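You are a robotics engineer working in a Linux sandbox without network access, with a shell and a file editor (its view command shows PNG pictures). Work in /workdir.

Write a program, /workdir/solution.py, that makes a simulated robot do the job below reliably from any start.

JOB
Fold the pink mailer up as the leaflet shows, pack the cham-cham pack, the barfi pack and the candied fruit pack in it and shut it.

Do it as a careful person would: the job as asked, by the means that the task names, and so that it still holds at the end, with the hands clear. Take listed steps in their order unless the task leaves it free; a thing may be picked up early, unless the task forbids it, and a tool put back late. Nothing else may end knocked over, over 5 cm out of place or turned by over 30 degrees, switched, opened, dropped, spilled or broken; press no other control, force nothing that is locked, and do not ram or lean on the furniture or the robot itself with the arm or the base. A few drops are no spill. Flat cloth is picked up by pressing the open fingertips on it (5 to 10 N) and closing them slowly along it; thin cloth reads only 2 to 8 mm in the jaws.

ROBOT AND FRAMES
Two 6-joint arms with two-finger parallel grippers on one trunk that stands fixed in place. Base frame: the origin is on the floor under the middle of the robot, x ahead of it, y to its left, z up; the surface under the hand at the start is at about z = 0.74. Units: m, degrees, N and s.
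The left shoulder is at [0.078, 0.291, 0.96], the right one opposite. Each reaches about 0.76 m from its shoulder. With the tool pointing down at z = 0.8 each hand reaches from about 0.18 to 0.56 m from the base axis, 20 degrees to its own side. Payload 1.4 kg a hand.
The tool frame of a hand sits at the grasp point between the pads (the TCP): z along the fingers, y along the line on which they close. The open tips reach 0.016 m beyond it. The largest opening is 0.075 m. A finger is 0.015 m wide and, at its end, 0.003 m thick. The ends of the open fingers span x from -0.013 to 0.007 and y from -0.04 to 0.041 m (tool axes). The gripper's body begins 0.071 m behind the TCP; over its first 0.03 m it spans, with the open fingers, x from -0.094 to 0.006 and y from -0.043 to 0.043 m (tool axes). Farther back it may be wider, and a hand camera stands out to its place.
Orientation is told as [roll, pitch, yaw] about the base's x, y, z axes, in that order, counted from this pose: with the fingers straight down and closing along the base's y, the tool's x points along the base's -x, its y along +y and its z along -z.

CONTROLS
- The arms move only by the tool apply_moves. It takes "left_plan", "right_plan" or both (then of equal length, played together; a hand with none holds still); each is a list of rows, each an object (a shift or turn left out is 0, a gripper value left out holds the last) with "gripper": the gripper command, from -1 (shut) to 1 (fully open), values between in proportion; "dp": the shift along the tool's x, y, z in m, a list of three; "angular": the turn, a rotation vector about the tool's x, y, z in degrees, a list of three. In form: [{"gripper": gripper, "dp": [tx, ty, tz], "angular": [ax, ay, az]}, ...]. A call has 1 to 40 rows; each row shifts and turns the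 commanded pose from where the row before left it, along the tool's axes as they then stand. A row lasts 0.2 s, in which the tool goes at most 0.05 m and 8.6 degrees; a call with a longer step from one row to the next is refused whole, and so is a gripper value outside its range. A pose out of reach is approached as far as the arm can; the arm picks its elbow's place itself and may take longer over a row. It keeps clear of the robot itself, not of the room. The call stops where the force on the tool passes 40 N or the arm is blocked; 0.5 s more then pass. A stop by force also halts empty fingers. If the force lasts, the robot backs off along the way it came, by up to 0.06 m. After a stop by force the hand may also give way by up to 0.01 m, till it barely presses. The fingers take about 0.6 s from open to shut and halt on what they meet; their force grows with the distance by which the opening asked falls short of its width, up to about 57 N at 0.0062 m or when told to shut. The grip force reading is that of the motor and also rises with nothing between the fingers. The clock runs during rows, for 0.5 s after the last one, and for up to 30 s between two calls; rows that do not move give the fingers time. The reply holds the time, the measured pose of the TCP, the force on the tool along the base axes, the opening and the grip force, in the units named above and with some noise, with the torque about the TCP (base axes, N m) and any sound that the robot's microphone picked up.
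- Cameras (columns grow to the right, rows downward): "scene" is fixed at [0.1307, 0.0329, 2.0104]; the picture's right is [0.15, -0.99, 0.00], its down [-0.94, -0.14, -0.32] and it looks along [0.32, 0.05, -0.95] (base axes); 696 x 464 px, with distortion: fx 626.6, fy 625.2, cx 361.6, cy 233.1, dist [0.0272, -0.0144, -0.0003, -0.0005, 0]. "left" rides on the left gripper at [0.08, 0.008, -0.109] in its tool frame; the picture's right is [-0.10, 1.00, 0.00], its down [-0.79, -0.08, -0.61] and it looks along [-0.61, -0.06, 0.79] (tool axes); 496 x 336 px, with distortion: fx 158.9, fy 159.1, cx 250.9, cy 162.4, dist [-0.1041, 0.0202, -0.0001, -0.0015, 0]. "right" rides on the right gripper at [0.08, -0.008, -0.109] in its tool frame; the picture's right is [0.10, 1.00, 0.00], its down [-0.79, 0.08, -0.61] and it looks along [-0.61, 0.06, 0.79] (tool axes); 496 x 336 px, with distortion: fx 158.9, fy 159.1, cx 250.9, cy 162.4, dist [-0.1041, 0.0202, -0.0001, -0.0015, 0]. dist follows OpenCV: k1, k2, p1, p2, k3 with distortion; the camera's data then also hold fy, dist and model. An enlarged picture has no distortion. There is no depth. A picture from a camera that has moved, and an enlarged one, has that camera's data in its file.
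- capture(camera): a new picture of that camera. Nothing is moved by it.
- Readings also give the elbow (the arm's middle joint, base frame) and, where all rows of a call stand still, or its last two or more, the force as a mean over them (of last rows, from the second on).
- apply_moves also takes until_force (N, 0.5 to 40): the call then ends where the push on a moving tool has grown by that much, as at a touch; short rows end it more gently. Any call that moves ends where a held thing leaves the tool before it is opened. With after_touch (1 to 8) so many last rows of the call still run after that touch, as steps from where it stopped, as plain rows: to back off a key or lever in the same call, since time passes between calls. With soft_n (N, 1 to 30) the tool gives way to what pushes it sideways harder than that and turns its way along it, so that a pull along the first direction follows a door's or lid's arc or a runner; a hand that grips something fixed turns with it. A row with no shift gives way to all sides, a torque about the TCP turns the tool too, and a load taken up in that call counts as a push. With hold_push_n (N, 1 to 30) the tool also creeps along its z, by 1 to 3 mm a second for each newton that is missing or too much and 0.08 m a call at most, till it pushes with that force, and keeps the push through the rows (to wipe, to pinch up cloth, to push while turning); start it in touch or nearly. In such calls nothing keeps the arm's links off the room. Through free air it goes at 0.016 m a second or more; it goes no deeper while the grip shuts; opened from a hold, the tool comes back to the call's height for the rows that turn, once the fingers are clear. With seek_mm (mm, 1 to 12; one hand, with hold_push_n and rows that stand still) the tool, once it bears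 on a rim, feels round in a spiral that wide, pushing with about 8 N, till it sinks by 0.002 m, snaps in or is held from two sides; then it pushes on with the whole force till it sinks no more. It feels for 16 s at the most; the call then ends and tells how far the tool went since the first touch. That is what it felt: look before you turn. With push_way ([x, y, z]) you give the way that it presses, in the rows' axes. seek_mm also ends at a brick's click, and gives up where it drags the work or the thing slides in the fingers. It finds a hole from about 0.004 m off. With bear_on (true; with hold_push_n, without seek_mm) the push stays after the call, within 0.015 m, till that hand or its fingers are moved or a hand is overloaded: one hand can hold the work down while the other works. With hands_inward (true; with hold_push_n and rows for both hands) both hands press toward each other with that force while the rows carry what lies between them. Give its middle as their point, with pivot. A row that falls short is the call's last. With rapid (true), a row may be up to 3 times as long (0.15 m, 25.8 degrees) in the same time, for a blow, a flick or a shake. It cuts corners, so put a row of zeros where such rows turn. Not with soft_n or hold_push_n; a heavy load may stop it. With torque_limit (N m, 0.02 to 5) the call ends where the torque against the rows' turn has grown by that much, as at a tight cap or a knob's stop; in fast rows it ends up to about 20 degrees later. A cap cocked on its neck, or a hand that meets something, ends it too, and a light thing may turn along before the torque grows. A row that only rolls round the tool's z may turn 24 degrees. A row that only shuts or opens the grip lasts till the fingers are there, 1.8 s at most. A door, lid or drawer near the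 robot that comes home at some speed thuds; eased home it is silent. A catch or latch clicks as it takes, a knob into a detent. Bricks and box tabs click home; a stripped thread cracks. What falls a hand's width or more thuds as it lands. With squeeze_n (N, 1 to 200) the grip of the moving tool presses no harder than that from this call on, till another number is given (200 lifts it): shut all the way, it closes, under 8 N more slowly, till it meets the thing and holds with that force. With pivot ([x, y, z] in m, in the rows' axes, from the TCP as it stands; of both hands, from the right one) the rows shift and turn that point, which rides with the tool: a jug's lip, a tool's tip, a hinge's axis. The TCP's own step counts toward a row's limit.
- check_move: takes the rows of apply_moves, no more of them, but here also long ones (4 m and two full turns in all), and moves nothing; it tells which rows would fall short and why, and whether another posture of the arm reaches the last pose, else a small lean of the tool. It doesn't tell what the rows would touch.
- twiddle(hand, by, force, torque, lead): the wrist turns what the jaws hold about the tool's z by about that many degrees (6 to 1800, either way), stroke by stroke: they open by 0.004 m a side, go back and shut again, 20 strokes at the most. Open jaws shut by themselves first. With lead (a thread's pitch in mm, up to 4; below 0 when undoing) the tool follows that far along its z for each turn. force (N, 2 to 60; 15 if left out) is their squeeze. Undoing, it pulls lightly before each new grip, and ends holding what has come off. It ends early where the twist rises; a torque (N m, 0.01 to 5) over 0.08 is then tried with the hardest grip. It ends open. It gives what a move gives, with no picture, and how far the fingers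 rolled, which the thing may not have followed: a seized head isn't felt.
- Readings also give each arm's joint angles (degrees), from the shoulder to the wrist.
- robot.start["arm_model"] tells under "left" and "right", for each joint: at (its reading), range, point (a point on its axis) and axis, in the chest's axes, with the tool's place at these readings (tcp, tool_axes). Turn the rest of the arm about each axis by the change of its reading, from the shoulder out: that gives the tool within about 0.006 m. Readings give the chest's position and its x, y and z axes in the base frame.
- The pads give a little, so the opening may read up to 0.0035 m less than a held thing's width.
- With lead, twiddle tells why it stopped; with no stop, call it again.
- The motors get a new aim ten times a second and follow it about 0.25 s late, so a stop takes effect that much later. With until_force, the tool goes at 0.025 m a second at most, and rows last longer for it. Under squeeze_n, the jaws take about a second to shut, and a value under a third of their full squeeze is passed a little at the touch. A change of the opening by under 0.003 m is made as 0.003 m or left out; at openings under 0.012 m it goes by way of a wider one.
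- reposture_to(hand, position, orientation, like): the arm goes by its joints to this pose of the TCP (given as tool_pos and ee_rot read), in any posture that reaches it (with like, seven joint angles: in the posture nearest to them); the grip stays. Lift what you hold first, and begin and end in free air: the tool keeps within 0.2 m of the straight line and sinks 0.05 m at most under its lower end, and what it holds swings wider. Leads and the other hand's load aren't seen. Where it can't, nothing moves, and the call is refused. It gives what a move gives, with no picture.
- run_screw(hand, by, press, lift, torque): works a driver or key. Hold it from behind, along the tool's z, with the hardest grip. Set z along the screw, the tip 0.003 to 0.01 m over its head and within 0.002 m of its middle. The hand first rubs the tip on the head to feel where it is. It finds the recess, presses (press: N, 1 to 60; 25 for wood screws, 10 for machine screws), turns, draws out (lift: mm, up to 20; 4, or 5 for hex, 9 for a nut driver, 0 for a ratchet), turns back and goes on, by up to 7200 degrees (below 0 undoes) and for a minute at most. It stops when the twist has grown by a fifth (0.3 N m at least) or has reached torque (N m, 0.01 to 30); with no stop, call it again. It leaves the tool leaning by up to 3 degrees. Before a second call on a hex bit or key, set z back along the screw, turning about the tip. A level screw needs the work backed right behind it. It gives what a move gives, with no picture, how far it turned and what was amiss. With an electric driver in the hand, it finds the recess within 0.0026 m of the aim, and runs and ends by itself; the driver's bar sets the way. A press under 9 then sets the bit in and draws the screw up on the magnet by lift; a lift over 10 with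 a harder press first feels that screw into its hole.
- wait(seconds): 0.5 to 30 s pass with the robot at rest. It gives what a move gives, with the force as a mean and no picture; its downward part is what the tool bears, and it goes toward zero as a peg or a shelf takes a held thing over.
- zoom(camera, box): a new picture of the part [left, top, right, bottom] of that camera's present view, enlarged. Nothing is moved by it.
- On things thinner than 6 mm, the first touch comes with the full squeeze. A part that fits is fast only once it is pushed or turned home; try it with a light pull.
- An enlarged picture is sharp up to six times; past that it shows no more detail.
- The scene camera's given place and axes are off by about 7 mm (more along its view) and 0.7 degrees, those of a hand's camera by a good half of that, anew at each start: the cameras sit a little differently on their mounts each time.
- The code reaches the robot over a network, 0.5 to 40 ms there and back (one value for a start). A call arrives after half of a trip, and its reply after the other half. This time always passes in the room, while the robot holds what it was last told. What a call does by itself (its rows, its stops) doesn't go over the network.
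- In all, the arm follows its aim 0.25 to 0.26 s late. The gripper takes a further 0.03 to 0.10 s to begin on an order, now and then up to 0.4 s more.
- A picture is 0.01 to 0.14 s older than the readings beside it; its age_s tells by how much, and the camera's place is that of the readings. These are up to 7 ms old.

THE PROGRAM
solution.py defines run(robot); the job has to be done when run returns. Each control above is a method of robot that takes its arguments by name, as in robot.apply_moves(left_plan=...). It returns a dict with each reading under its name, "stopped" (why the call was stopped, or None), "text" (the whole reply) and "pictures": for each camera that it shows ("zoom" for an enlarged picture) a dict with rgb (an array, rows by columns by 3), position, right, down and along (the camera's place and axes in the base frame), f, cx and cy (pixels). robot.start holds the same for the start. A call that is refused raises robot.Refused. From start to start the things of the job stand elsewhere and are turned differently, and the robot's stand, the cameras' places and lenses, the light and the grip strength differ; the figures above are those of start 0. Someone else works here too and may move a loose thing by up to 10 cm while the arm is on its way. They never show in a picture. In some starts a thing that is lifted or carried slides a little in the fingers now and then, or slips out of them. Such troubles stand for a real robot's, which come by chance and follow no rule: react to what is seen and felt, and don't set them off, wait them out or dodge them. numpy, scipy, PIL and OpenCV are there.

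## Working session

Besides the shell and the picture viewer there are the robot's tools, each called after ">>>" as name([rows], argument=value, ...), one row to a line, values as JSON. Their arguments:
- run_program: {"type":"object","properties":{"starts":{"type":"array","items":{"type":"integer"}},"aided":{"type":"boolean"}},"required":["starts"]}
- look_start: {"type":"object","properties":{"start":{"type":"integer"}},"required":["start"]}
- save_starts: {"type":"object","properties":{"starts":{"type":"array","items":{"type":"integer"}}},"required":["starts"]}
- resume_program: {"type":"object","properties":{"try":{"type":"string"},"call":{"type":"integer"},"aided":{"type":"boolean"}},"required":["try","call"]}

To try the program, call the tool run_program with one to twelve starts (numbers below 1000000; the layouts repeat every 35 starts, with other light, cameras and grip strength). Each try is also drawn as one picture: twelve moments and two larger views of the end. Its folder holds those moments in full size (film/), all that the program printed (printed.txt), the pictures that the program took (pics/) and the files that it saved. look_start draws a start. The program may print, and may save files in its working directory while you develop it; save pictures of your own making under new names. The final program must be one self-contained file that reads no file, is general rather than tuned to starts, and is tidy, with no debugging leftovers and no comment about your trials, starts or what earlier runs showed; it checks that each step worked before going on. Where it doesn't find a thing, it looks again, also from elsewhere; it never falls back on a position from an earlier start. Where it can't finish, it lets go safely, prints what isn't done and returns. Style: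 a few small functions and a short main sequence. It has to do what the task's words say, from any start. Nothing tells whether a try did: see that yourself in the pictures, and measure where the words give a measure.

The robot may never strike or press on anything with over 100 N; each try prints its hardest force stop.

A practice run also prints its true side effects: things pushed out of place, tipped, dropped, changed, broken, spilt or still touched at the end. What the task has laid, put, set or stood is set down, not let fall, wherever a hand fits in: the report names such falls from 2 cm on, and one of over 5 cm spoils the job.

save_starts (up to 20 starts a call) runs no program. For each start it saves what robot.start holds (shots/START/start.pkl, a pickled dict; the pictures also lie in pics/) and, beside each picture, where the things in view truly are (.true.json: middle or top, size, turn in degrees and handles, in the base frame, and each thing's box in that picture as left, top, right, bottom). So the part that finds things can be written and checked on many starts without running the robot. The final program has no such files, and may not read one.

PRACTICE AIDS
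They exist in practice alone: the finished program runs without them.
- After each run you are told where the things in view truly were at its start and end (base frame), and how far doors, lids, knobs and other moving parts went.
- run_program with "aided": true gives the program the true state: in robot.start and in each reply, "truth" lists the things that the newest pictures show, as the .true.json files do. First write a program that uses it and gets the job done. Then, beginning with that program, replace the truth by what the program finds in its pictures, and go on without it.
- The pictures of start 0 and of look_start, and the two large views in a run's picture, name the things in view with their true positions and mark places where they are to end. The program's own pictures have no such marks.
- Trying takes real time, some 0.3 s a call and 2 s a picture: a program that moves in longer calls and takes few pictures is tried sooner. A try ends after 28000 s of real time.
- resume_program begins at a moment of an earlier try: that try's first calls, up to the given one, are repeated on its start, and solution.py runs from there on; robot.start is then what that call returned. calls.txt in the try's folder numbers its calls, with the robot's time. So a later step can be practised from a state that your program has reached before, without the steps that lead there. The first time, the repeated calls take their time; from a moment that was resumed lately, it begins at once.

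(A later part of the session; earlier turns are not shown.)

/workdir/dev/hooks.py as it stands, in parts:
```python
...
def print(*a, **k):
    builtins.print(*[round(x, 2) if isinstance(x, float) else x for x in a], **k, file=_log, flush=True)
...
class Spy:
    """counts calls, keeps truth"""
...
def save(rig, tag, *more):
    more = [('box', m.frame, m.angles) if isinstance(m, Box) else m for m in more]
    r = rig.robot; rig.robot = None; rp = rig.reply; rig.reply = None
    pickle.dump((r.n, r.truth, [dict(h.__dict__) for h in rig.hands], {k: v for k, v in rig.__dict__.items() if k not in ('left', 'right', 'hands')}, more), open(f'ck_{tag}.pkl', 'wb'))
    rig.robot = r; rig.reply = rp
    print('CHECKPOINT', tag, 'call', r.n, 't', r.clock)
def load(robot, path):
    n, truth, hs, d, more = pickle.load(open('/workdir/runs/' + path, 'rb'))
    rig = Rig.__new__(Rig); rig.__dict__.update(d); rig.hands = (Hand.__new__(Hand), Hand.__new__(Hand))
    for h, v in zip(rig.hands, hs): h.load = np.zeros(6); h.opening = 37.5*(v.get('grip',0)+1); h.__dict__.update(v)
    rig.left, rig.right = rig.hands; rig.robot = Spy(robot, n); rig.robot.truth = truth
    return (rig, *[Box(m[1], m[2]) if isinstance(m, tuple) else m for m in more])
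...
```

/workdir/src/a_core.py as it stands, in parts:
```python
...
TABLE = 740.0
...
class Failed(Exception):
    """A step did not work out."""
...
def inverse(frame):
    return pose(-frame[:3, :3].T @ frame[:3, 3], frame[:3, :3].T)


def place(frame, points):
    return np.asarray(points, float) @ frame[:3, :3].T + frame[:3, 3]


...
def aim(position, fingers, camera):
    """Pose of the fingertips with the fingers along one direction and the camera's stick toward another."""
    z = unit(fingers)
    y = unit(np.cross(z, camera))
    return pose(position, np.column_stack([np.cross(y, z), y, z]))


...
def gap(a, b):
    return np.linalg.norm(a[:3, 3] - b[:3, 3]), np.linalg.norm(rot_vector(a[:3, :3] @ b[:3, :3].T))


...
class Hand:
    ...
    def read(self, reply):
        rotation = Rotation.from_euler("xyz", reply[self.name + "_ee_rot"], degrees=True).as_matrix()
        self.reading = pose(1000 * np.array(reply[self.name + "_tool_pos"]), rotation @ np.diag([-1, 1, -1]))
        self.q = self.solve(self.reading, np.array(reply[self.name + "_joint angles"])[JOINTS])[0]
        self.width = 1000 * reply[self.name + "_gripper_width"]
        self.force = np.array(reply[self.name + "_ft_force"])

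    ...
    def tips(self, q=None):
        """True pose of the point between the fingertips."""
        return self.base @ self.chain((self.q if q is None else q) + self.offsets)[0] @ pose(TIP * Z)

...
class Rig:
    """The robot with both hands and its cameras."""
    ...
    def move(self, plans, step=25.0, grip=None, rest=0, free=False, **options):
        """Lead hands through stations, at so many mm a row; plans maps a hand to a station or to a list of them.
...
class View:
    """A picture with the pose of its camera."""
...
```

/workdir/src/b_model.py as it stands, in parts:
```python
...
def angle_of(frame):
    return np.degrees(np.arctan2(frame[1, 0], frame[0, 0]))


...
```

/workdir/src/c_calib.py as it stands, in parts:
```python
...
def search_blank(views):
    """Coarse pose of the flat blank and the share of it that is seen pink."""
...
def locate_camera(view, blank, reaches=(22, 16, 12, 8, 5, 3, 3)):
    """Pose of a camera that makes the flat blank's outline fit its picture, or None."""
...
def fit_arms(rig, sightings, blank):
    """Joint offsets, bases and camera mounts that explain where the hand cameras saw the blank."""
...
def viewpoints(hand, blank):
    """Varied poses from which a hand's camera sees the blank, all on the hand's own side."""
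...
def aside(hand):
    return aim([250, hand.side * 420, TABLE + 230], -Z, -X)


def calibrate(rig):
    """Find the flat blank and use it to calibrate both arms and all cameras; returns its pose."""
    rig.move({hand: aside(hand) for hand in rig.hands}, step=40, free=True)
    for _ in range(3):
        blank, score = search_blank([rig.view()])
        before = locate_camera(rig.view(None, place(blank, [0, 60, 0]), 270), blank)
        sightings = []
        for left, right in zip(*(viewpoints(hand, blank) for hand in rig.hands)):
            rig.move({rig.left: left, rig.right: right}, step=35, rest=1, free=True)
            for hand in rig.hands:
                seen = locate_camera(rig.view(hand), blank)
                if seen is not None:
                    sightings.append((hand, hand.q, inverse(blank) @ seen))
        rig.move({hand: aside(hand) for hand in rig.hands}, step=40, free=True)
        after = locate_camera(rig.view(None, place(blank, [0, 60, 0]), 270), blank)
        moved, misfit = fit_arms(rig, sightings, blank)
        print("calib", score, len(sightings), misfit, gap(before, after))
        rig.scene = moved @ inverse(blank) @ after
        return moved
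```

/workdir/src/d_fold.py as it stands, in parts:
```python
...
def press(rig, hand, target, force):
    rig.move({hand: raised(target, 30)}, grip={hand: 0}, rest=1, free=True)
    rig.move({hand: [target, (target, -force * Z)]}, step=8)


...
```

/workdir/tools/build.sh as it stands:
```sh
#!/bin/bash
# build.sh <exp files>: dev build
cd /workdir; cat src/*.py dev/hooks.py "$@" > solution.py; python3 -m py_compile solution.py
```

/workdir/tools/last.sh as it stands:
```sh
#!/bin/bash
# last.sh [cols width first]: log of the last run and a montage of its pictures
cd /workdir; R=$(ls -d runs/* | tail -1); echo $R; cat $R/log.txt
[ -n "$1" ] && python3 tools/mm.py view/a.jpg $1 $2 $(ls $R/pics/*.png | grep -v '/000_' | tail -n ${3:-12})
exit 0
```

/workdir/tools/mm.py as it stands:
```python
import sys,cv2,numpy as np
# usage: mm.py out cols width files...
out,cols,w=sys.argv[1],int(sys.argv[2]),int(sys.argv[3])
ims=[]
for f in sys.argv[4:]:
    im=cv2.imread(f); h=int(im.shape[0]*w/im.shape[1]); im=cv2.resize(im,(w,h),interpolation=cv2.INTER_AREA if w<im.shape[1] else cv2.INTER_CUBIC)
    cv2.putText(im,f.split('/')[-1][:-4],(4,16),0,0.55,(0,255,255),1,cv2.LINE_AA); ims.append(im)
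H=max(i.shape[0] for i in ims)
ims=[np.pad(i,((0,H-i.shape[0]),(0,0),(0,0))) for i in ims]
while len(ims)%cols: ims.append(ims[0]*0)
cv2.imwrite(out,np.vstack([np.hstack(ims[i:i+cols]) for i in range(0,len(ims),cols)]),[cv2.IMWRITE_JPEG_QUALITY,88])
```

>>> resume_program(try="059_start34", call=266, aided=true)

```text
start 34: the program ran to its end; ended at 618 s after 15 calls; force stops 0; side effects: none; picture: runs/061_start34/film.png
truly, at the start (base frame, m): pink mailer middle [0.412, -0.018, 0.741], turned -97.0 degrees; cham-cham pack middle [0.368, -0.308, 0.752], turned -166.0 degrees; pink mailer inside top [0.416, -0.018, 0.743], turned -97.0 degrees; barfi pack middle [0.47, 0.261, 0.75], turned 16.0 degrees; candied fruit pack middle [0.538, -0.327, 0.75], turned 36.0 degrees; pink mailer left front ear middle [0.347, 0.099, 0.741], turned to -0.0 degrees (shut 90.0, open 0.0); pink mailer front wall middle [0.333, -0.007, 0.741], turned to 0.0 degrees (shut 90.0, open 0.0); pink mailer left outer wall middle [0.427, 0.099, 0.741], turned to -0.0 degrees (shut 90.0, open 0.0); pink mailer left wall top middle [0.431, 0.131, 0.741], turned to -0.0 degrees (shut 90.0, open 0.0); pink mailer left inner wall middle [0.435, 0.162, 0.741], turned to -0.0 degrees (shut 90.0, open 0.0); pink mailer right front ear middle [0.321, -0.114, 0.741], turned to -0.0 degrees (shut 90.0, open 0.0); pink mailer left back ear middle [0.504, 0.079, 0.741], turned to 0.0 degrees (shut 90.0, open 0.0); pink mailer right inner wall middle [0.39, -0.197, 0.741], turned to -0.0 degrees (shut 90.0, open 0.0); pink mailer right wall top middle [0.394, -0.166, 0.741], turned to -0.0 degrees (shut 90.0, open 0.0); pink mailer right outer wall middle [0.398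, -0.134, 0.741], turned to -0.0 degrees (shut 90.0, open 0.0); pink mailer back wall middle [0.492, -0.028, 0.741], turned to -0.0 degrees (shut 90.0, open 0.0)
truly, at the end (base frame, m): pink mailer middle [0.44, 0.0, 0.741], turned -93.0 degrees; pink mailer right wall top middle [0.436, -0.085, 0.8], turned to 90.2 degrees (shut 90.0, open 0.0); pink mailer left wall top middle [0.444, 0.085, 0.799], turned to 92.8 degrees (shut 90.0, open 0.0); pink mailer right outer wall middle [0.435, -0.088, 0.771], turned to 89.5 degrees (shut 90.0, open 0.0); pink mailer left outer wall middle [0.445, 0.089, 0.771], turned to 89.5 degrees (shut 90.0, open 0.0); pink mailer right inner wall middle [0.436, -0.081, 0.771], turned to 89.1 degrees (shut 90.0, open 0.0); pink mailer right lid wing middle [0.437, -0.075, 0.776], turned to 94.2 degrees (shut 90.0, open 0.0); pink mailer left inner wall middle [0.444, 0.082, 0.771], turned to 86.5 degrees (shut 90.0, open 0.0); pink mailer left lid wing middle [0.445, 0.077, 0.776], turned to 91.8 degrees (shut 90.0, open 0.0); steel leg sleeve middle [0.372, -0.427, 0.773], turned -90.0 degrees; brass pillar sleeve middle [0.424, -0.427, 0.789], turned -90.0 degrees; pink mailer front wall middle [0.388, 0.003, 0.77], turned to 89.3 degrees (shut 90.0, open 0.0); pink mailer tuck flap middle [0.391, 0.003, 0.769], turned to 88.1 degrees (shut 90.0, open 0.0); pink mailer lid middle [0.44, 0.0, 0.797], turned to 91.5 degrees (shut 90.0, open 0.0); steel leg sleeve middle [0.372, -0.482, 0.773], turned -90.0 degrees; brass pillar sleeve middle [0.424, -0.482, 0.789], turned -90.0 degrees
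truly, parts that move: pink mailer left front ear turns from 90 (shut) to 0 (open) degrees: -0 at the start, -0 to -0 on the way, -0 at the end; pink mailer front wall turns from 90 (shut) to 0 (open) degrees: 0 at the start, 0 to 89.4 on the way, 89.3 at the end; pink mailer left outer wall turns from 90 (shut) to 0 (open) degrees: -0 at the start, -0 to 89.5 on the way, 89.5 at the end; pink mailer left wall top turns from 90 (shut) to 0 (open) degrees: -0 at the start, -0 to 92.8 on the way, 92.8 at the end; pink mailer left inner wall turns from 90 (shut) to 0 (open) degrees: -0 at the start, -0 to 86.5 on the way, 86.5 at the end; pink mailer right front ear turns from 90 (shut) to 0 (open) degrees: -0 at the start, -0 to -0 on the way, -0 at the end; pink mailer left back ear turns from 90 (shut) to 0 (open) degrees: 0 at the start, 0 to 0 on the way, 0 at the end; pink mailer right inner wall turns from 90 (shut) to 0 (open) degrees: -0 at the start, -0 to 89.1 on the way, 89.1 at the end
```

```bash
cd /workdir; tools/last.sh 3 600 3 2>&1 | head -40
```

```text
runs/061_start34
#267 off r[ 13.3 -46.4 116.4] e[ 1.3  1.4 -1.3] r0.8 w75 [440 0 741 y-93 t0] B90 F89 lw92 lo90 lt93 L79 rw94 ro90 rt90 T98
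#269 2 r[  4.  -33.3  62. ] e[ 1.6 -5.3 -1.2] r0.8 w0 [440 0 741 y-93 t0] B91 F89 lw92 lo90 lt93 L92 rw94 ro90 rt90 T88
#270 5 r[  4.1 -34.1  61. ] e[ 1.7 -6.1 -2.2] r0.9 w0 [440 0 741 y-93 t0] B91 F89 lw92 lo90 lt93 L92 rw94 ro90 rt90 T88
#271 12 r[  5.  -34.4  59.6] e[ 2.6 -6.4 -3.7] r1.6 w0 [440 0 741 y-93 t0] B91 F89 lw92 lo90 lt93 L92 rw94 ro90 rt90 T88
#272 quick off r[  1.7 -29.5  94.1] e[-0.8 -1.5  0.9] r0.4 w0 [440 0 741 y-93 t0] B91 F89 lw92 lo90 lt93 L92 rw94 ro90 rt90 T88
#273 5s r[  1.7 -29.5  94.1] e[-0.8 -1.5  0.9] r0.4 w0 [440 0 741 y-93 t0] B91 F89 lw92 lo90 lt93 L92 rw94 ro90 rt90 T88
#275 held r[  4.  -32.8  60.1] e[ 1.5 -4.8 -3.1] r0.9 w0 [440 0 741 y-93 t0] B91 F89 lw92 lo90 lt93 L92 rw94 ro90 rt90 T88
#276 off r[  1.7 -27.7  95.2] e[-0.8  0.3  2. ] r0.4 w0 [440 0 741 y-93 t0] B91 F89 lw92 lo90 lt93 L92 rw94 ro90 rt90 T88
#277 15s r[  1.7 -27.7  95.2] e[-0.8  0.3  2. ] r0.4 w0 [440 0 741 y-93 t0] B91 F89 lw92 lo90 lt93 L92 rw94 ro90 rt90 T88
#281 end l[-227.7 -109.5  170.1] e[-3.7  5.4  0.1] r0.6 w38 r[235.8 -91.  171.2] e[0.4 0.8 1.2] r0.5 w0 [440 0 741 y-93 t0] F89 li86 lw92 lo90 lt93 L92 ri89 rw94 ro90 rt90 T88
real 52.31 cpu 0.84
```

View /workdir/view/a.jpg

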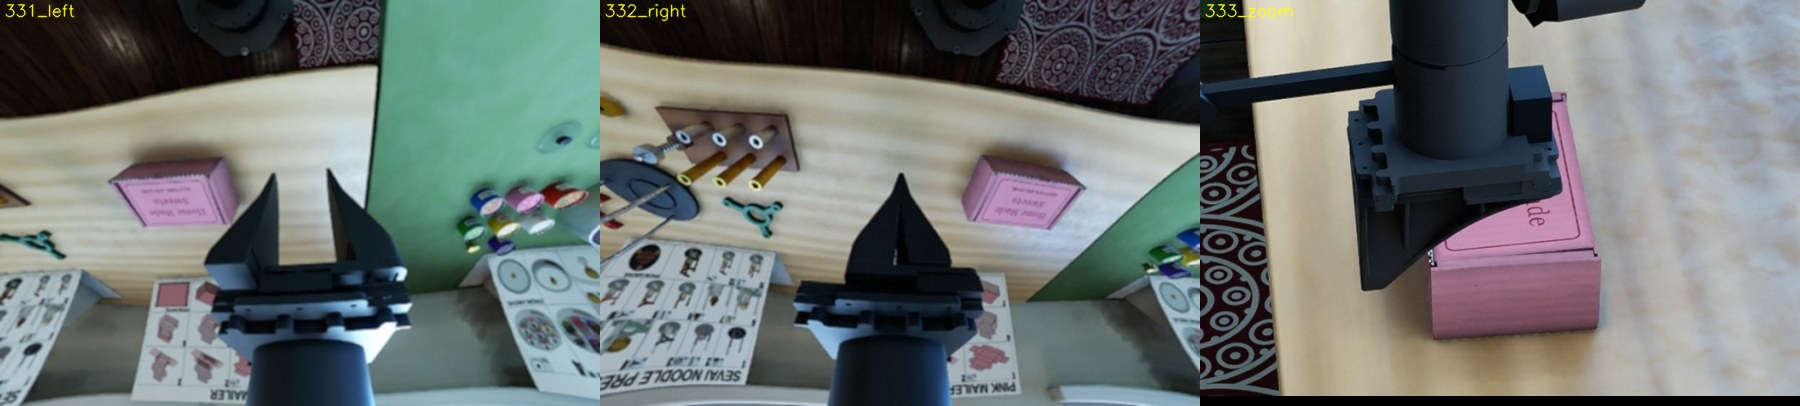

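```bash
cd /workdir
ls view shots/0 shots/0/pics 2>/dev/null | head -40; cat tools/maps.py; python3 -c "
import json,glob
print(open(glob.glob('shots/0/pics/*scene*.true.json')[0]).read()[:1500])"
```

```text
shots/0:
pics
start.pkl

shots/0/pics:
000_left.json
000_left.png
000_left.true.json
000_right.json
000_right.png
000_right.true.json
000_scene.json
000_scene.png
000_scene.true.json

view:
a.jpg
b.jpg
cal.pkl
f20.jpg
f34.jpg
f8.jpg
m0.jpg
m12.jpg
m24.jpg
rect.png
import json,glob,pickle,sys
exec(open('src/a_core.py').read()+open('src/b_model.py').read())
ims=[]
for s in range(35):
    st=pickle.load(open(f'shots/{s}/start.pkl','rb')); p=st['pictures']['scene']
    v=View(p,camera_pose(p)); c=4
    ys,xs=np.meshgrid(np.arange(640,-640,-c),np.arange(900,160,-c))
    im=np.nan_to_num(v.sample(v.project(np.dstack([xs,ys,xs*0+740.])))).astype(np.uint8)[...,::-1].copy()
    px=lambda P: np.int32(np.round(np.c_[(640-P[:,1])/c,(900-P[:,0])/c]))
    T={}
    for f in glob.glob(f'shots/{s}/pics/*.true.json'):
        for t in json.load(open(f))['things']: T[t['name']+str(t.get('centre'))]=t
    for t in T.values():
        if t['name']=='pink mailer':
            B=on_table(t['centre'][0]*1000,t['centre'][1]*1000,t['yaw'])
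            for *_,o in PANELS.values(): cv2.polylines(im,[px(place(B,np.c_[o,o[:,0]*0]))],True,(255,0,255),1)
        elif 'size' in t and 'centre' in t and 'mailer' not in t['name']:
            B=on_table(t['centre'][0]*1000,t['centre'][1]*1000,t.get('yaw',0)); o=np.array([[1,1,0],[1,-1,0],[-1,-1,0],[-1,1,0]])*np.array(t['size'])*500
            cv2.polylines(im,[px(place(B,o))],True,(0,255,255) if 'pack' in t['name'] else (0,0,255),1)
    cv2.circle(im,(160,int((900-430)/c)),int(235/c),(255,255,255),1)
    cv2.putText(im,str(s),(3,16),0,0.6,(255,255,255),2); ims.append(im)
ims.append(ims[0]*0)
cv2.imwrite('view/a.jpg',np.vstack([np.hstack(ims[i:i+5]) for i in range(0,35,5)]),[cv2.IMWRITE_JPEG_QUALITY,90])
{"time_s": 0.0, "things": [{"name": "pink mailer", "centre": [0.466, 0.049, 0.741], "size": [0.176, 0.103, 0.003], "yaw": 37.0, "tilt": 0, "foot_top_z": [0.74, 0.743], "box": [331, 229, 413, 324]}, {"name": "cham-cham pack", "centre": [0.556, -0.168, 0.752], "size": [0.1, 0.045, 0.024], "yaw": 93.0, "tilt": 0, "foot_top_z": [0.74, 0.764], "box": [454, 234, 503, 262]}, {"name": "pink mailer inside", "top": [0.464, 0.052, 0.743], "size": [0.132, 0.076], "yaw": 37.0}, {"name": "barfi pack", "centre": [0.458, 0.37, 0.75], "size": [0.075, 0.04, 0.02], "yaw": -36.0, "tilt": 0, "foot_top_z": [0.74, 0.76], "box": [195, 236, 236, 276]}, {"name": "candied fruit pack", "centre": [0.713, 0.017, 0.75], "size": [0.055, 0.04, 0.02], "yaw": -84.0, "tilt": 0, "foot_top_z": [0.74, 0.76], "box": [386, 157, 413, 179]}, {"name": "pink mailer left inner wall", "centre": [0.321, -0.06, 0.741], "handles": [[0.304, -0.072, 0.741]], "moves": "turns", "axis": [-0.6, 0.8, 0.0], "pivot": [0.343, -0.043, 0.741], "now": -0.0, "shut_open": [90.0, 0.0], "box": [385, 329, 439, 376]}, {"name": "pink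 mailer left wall top", "centre": [0.346, -0.041, 0.741], "moves": "turns", "axis": [-0.6, 0.8, 0.0], "pivot": [0.349, -0.039, 0.741], "now": -0.0, "shut_open": [90.0, 0.0], "box": [383, 326, 426, 352]}, {"name": "pink mailer left outer wall", "centre": [0.372, -0.021, 0.741], "moves": "turns", "axis": [-0.6, 0.8, 0.0], "pivot": [0.395, -0.004, 0.741], "now": -0.0, "shut_open": [90.0, 0.0], "box": [368, 300, 427, 35
```

View /workdir/view/m0.jpg

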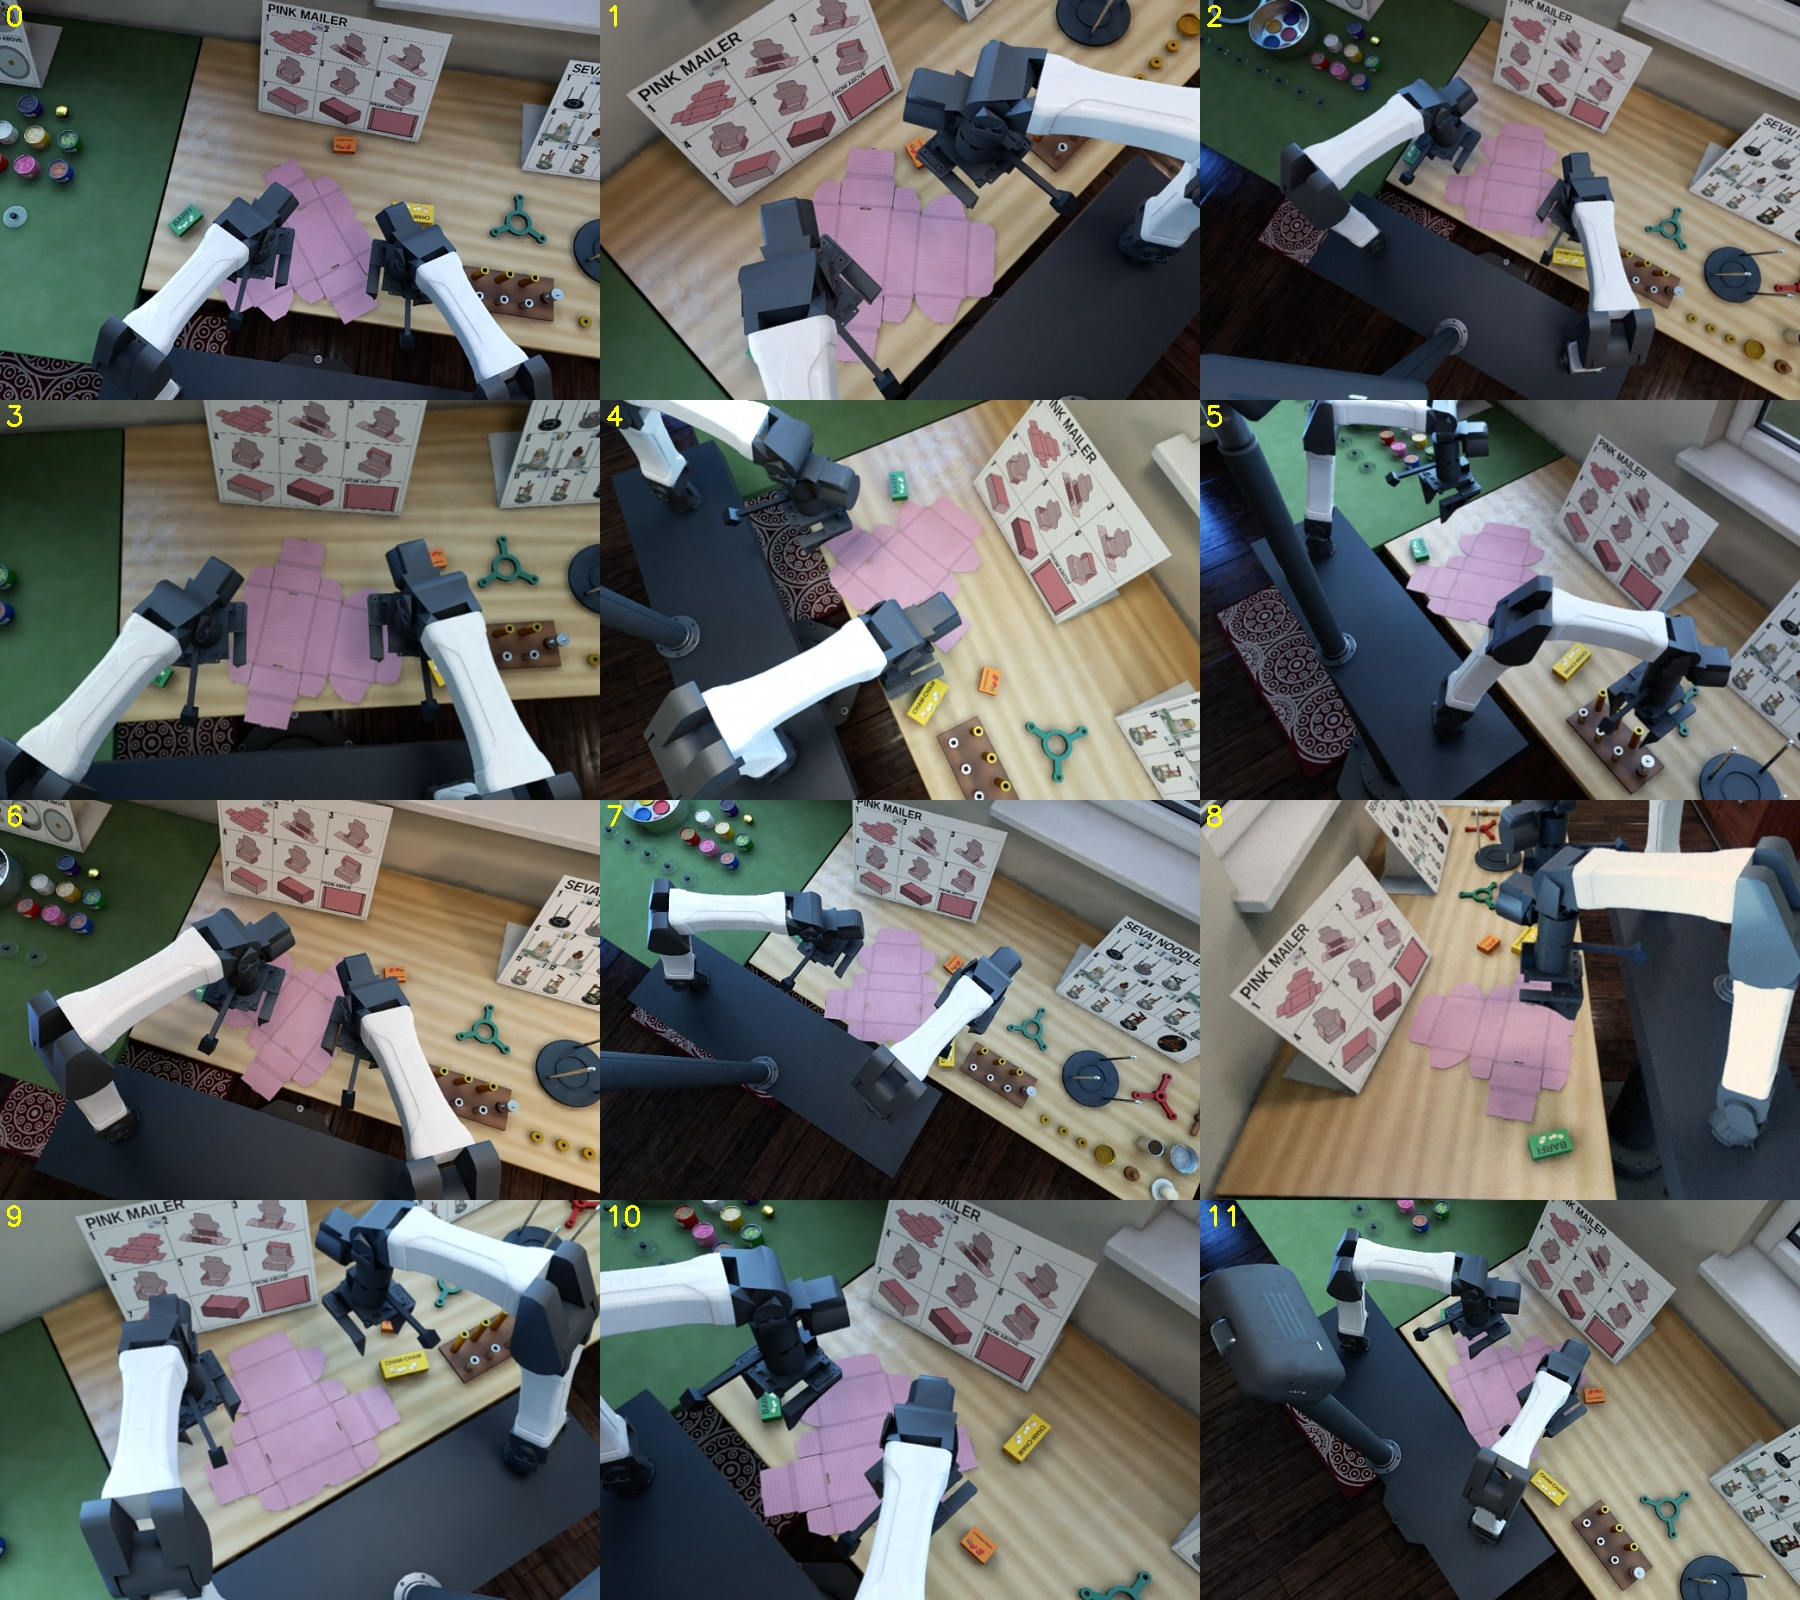

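```bash
cd /workdir; python3 tools/maps.py; python3 - <<'E'
import json,glob
for s in range(35):
    T={}
    for f in glob.glob(f'shots/{s}/pics/*.true.json'):
        for t in json.load(open(f))['things']: T.setdefault(t['name'],t)
    f=lambda n: (f"{n[:4]}({T[n]['centre'][0]*1000:.0f},{T[n]['centre'][1]*1000:.0f},{T[n]['yaw']:.0f})" if n in T else '-')
    print(s,*[f(n) for n in('pink mailer','cham-cham pack','barfi pack','candied fruit pack','mailer leaflet','peg board')])
E
```

```text
0 pink(466,49,37) cham(556,-168,93) barf(458,370,-36) cand(713,17,-84) - -
1 pink(416,39,130) cham(424,-270,-25) barf(391,291,-166) cand(472,-183,164) - -
2 pink(372,53,-72) cham(293,-192,-70) barf(355,402,-179) cand(560,-109,-150) - -
3 pink(412,-28,165) cham(324,-349,-160) barf(337,260,59) cand(549,-364,98) - -
4 pink(413,-38,-68) cham(364,-327,31) barf(533,194,72) cand(507,-348,49) - -
5 pink(369,21,-51) cham(406,-297,-169) barf(303,250,-108) cand(604,-270,-76) - peg (348,-507,-90)
6 pink(404,12,-19) cham(400,-165,75) barf(414,311,-127) cand(603,-171,109) - -
7 pink(303,-181,-62) cham(280,-388,30) barf(349,210,77) cand(522,-270,-12) - -
8 pink(393,37,-99) cham(387,-262,-119) barf(347,296,15) cand(492,-250,-125) - -
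9 pink(311,17,-95) cham(348,-258,-106) barf(443,320,-22) cand(458,-296,144) - -
10 pink(372,64,-31) cham(639,-111,-177) barf(320,310,58) cand(416,-185,-87) - -
11 pink(293,-1,-103) cham(256,-298,-78) barf(338,273,150) cand(515,-169,149) - -
12 pink(488,-122,18) cham(504,-290,154) barf(345,262,79) cand(636,-359,51) - -
13 pink(423,55,-125) cham(435,-224,95) barf(468,427,-160) cand(665,-216,4) - -
14 pink(353,-29,-119) cham(534,-403,40) barf(514,119,-97) cand(532,-289,51) - -
15 pink(332,29,-91) cham(276,-361,178) barf(478,180,-11) cand(392,-288,170) - -
16 pink(450,61,-96) cham(597,-257,171) barf(478,408,24) cand(415,-243,76) - -
17 pink(362,-3,-67) cham(399,-304,-172) barf(297,319,78) cand(529,-223,13) - -
18 pink(440,-31,-71) cham(493,-274,-10) barf(422,214,179) cand(451,-352,160) - -
19 pink(476,55,-90) cham(571,-272,71) barf(612,261,-177) cand(652,-146,18) - -
20 pink(378,-52,-81) cham(566,-274,-46) barf(313,268,-152) cand(433,-327,-6) - -
21 pink(431,-67,-34) cham(359,-327,-58) barf(429,283,-28) cand(682,-204,81) - -
22 pink(406,-29,-66) cham(472,-317,-83) barf(420,261,-99) cand(394,-246,13) - -
23 pink(450,-16,-95) cham(445,-319,170) barf(511,223,-37) cand(589,-284,78) - peg (398,-507,-90)
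24 pink(416,73,-63) cham(354,-204,-174) barf(386,373,-148) cand(519,-200,-63) - -
25 pink(411,9,-35) cham(383,-252,140) barf(393,290,166) cand(633,-203,176) - -
26 pink(427,51,-114) cham(306,-306,-13) barf(304,294,7) cand(445,-208,-97) - -
27 pink(518,27,71) cham(423,-301,31) barf(430,266,34) cand(730,-209,-157) - -
28 pink(334,119,-89) cham(278,-136,107) barf(305,382,-145) cand(468,-174,145) - peg (348,-357,-90)
29 pink(465,40,55) cham(664,-225,119) barf(551,389,-155) cand(495,-209,36) - -
30 pink(394,64,-109) cham(582,-192,62) barf(462,340,22) cand(446,-171,67) - -
31 pink(444,133,-84) cham(395,-177,145) barf(357,395,11) cand(612,-38,61) - -
32 pink(354,92,-123) cham(287,-172,105) barf(260,274,-130) cand(430,-271,99) - -
33 pink(346,85,-101) cham(343,-217,-90) barf(448,362,27) cand(637,-118,2) - peg (298,-407,-90)
34 pink(412,-18,-97) cham(368,-308,-166) barf(470,261,16) cand(538,-327,36) - -
```

View /workdir/view/a.jpg

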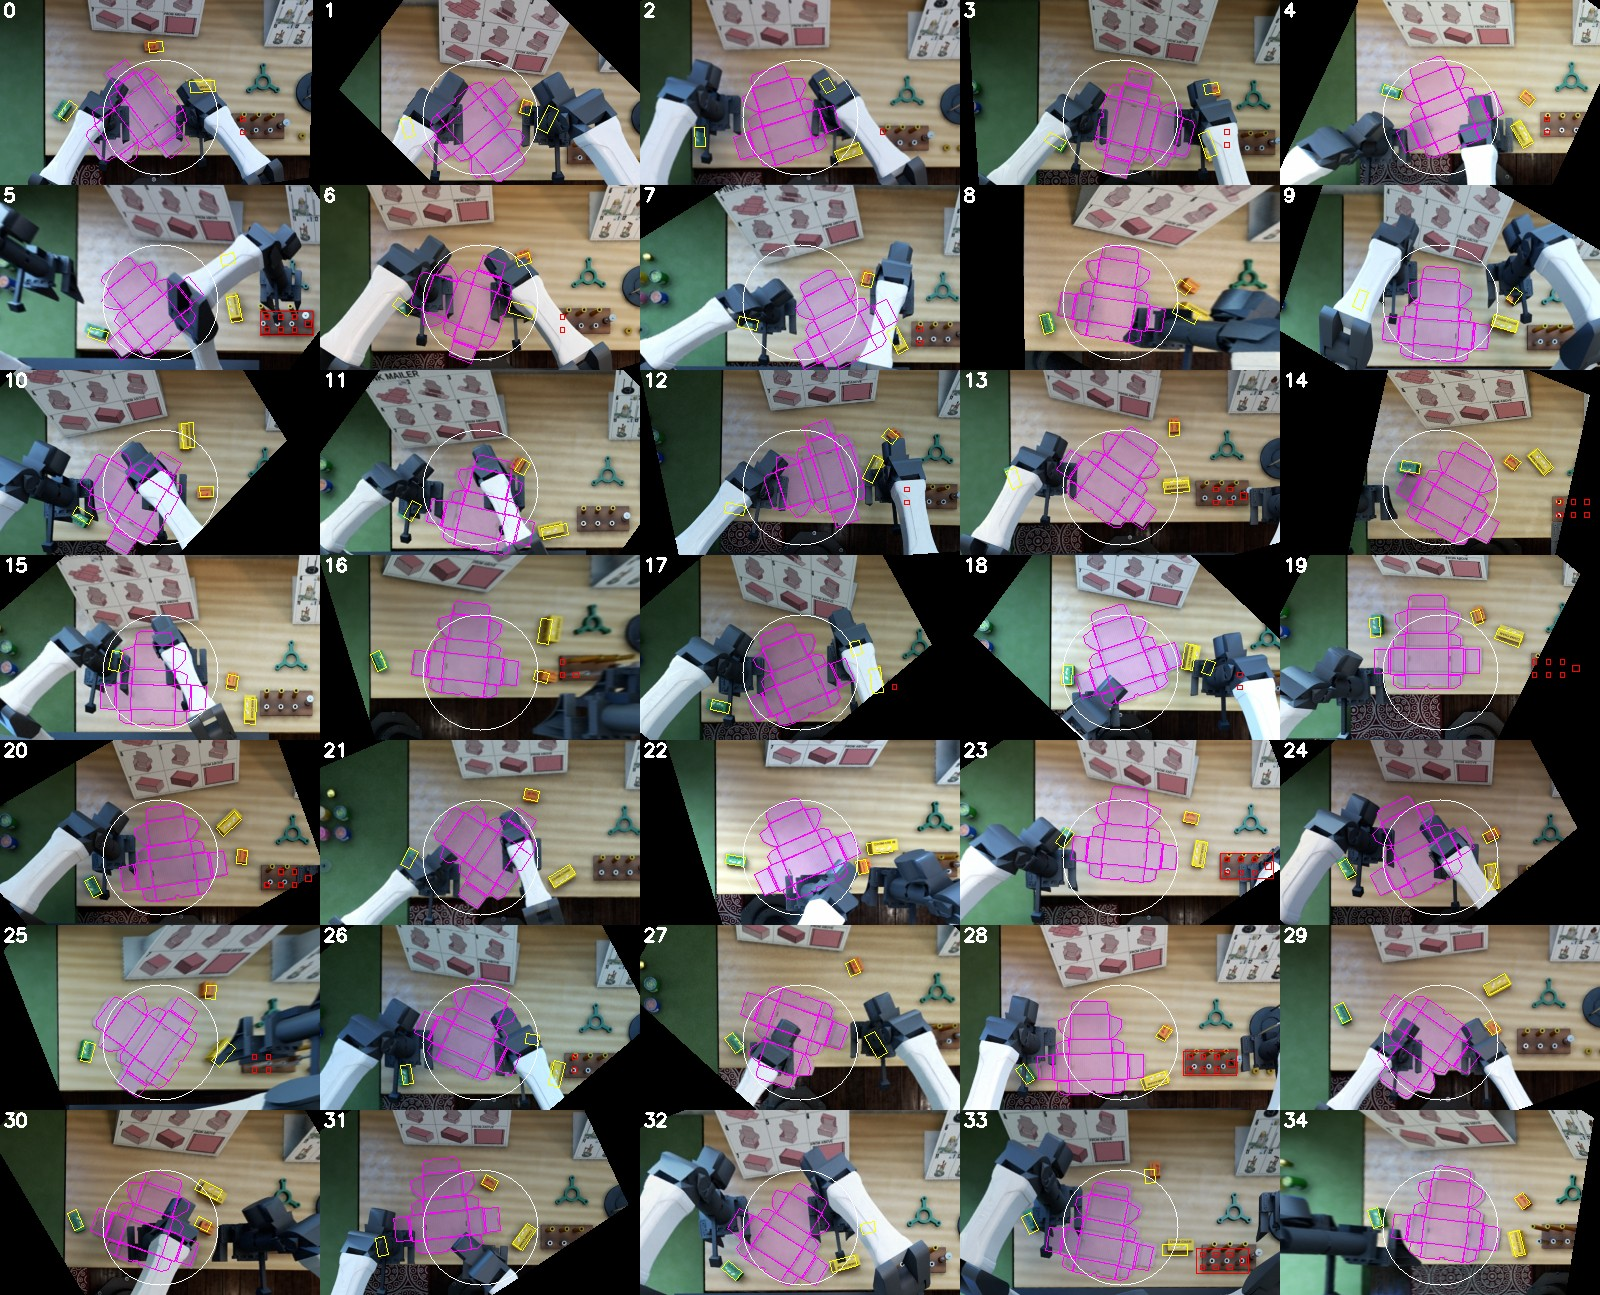

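```bash
cd /workdir
python3 - <<'E'
s=open('src/c_calib.py').read()
a=s.index('def calibrate')
s=s[:a]+'''def calibrate(rig):
    """Find the flat blank and use it to calibrate both arms and all cameras; returns its pose and the pictures."""
    rig.move({hand: aside(hand) for hand in rig.hands}, step=40, free=True)
    for _ in range(4):
        views = [rig.view(), *map(rig.view, rig.hands)]
        blank, score = search_blank(views[:1])
        before = locate_camera(rig.view(None, place(blank, [0, 60, 0]), 270), blank)
        sightings = []
        for left, right in zip(*(viewpoints(hand, blank) for hand in rig.hands)):
            rig.move({rig.left: left, rig.right: right}, step=35, rest=1, free=True)
            for hand in rig.hands:
                views.append(rig.view(hand))
                seen = locate_camera(views[-1], blank)
                if seen is not None:
                    sightings.append((hand, hand.q, inverse(blank) @ seen))
        rig.move({hand: aside(hand) for hand in rig.hands}, step=40, free=True)
        after = locate_camera(rig.view(None, place(blank, [0, 60, 0]), 270), blank)
        print("calib", score, len(sightings), before is not None and after is not None and gap(before, after))
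        if before is None or after is None or gap(before, after)[0] > 10:
            continue
        moved, misfit = fit_arms(rig, sightings, blank)
        print("misfit", misfit)
        rig.scene = moved @ inverse(blank) @ after
        for view in views:
            view.frame = view.hand.tips(view.q) @ view.hand.mount if view.hand else rig.scene
        return moved, views
    raise Failed("the flat mailer was not found")
'''
open('src/c_calib.py','w').write(s)
s=open('dev/hooks.py').read()
s+='''def dump(name, views, **more):
    pickle.dump(dict(views=[(v.lens, v.rgb, v.frame, v.hand and v.hand.name, v.q) for v in views], **more), open(name + '.pkl', 'wb'))
def undump(path):
    d = pickle.load(open(path, 'rb')); d['views'] = [View(dict(l, rgb=rgb), f) for l, rgb, f, *_ in d['views']]; return d
'''
open('dev/hooks.py','w').write(s)
E
cat > dev/e38.py <<'E'
def exp(robot):
    rig=Rig(Spy(robot)); t0=time.time()
    B,views=calibrate(rig); m=rig.robot.truth['pink mailer']
    print('B',B[:3,3],angle_of(B),m['centre'],m['yaw'],'t',time.time()-t0)
    for h in rig.hands: print(h.offsets)
    save(rig,'cal',B)
    c=place(B,[0,45,0])
    rig.move({h:aim([np.clip(c[0]-70,330,430),np.clip(c[1],-60,90)+h.side*215,TABLE+190],[0.21,0,-1],-X) for h in rig.hands},grip=dict.fromkeys(rig.hands,0),step=40,rest=1,free=True)
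    looks=[rig.view(h,c,260) for h in rig.hands]+[rig.view(h) for h in rig.hands]
    dump('survey',views+looks,B=B,truth=rig.robot.truth)
E
tools/build.sh dev/e38.py
```

```text
(no output)
```

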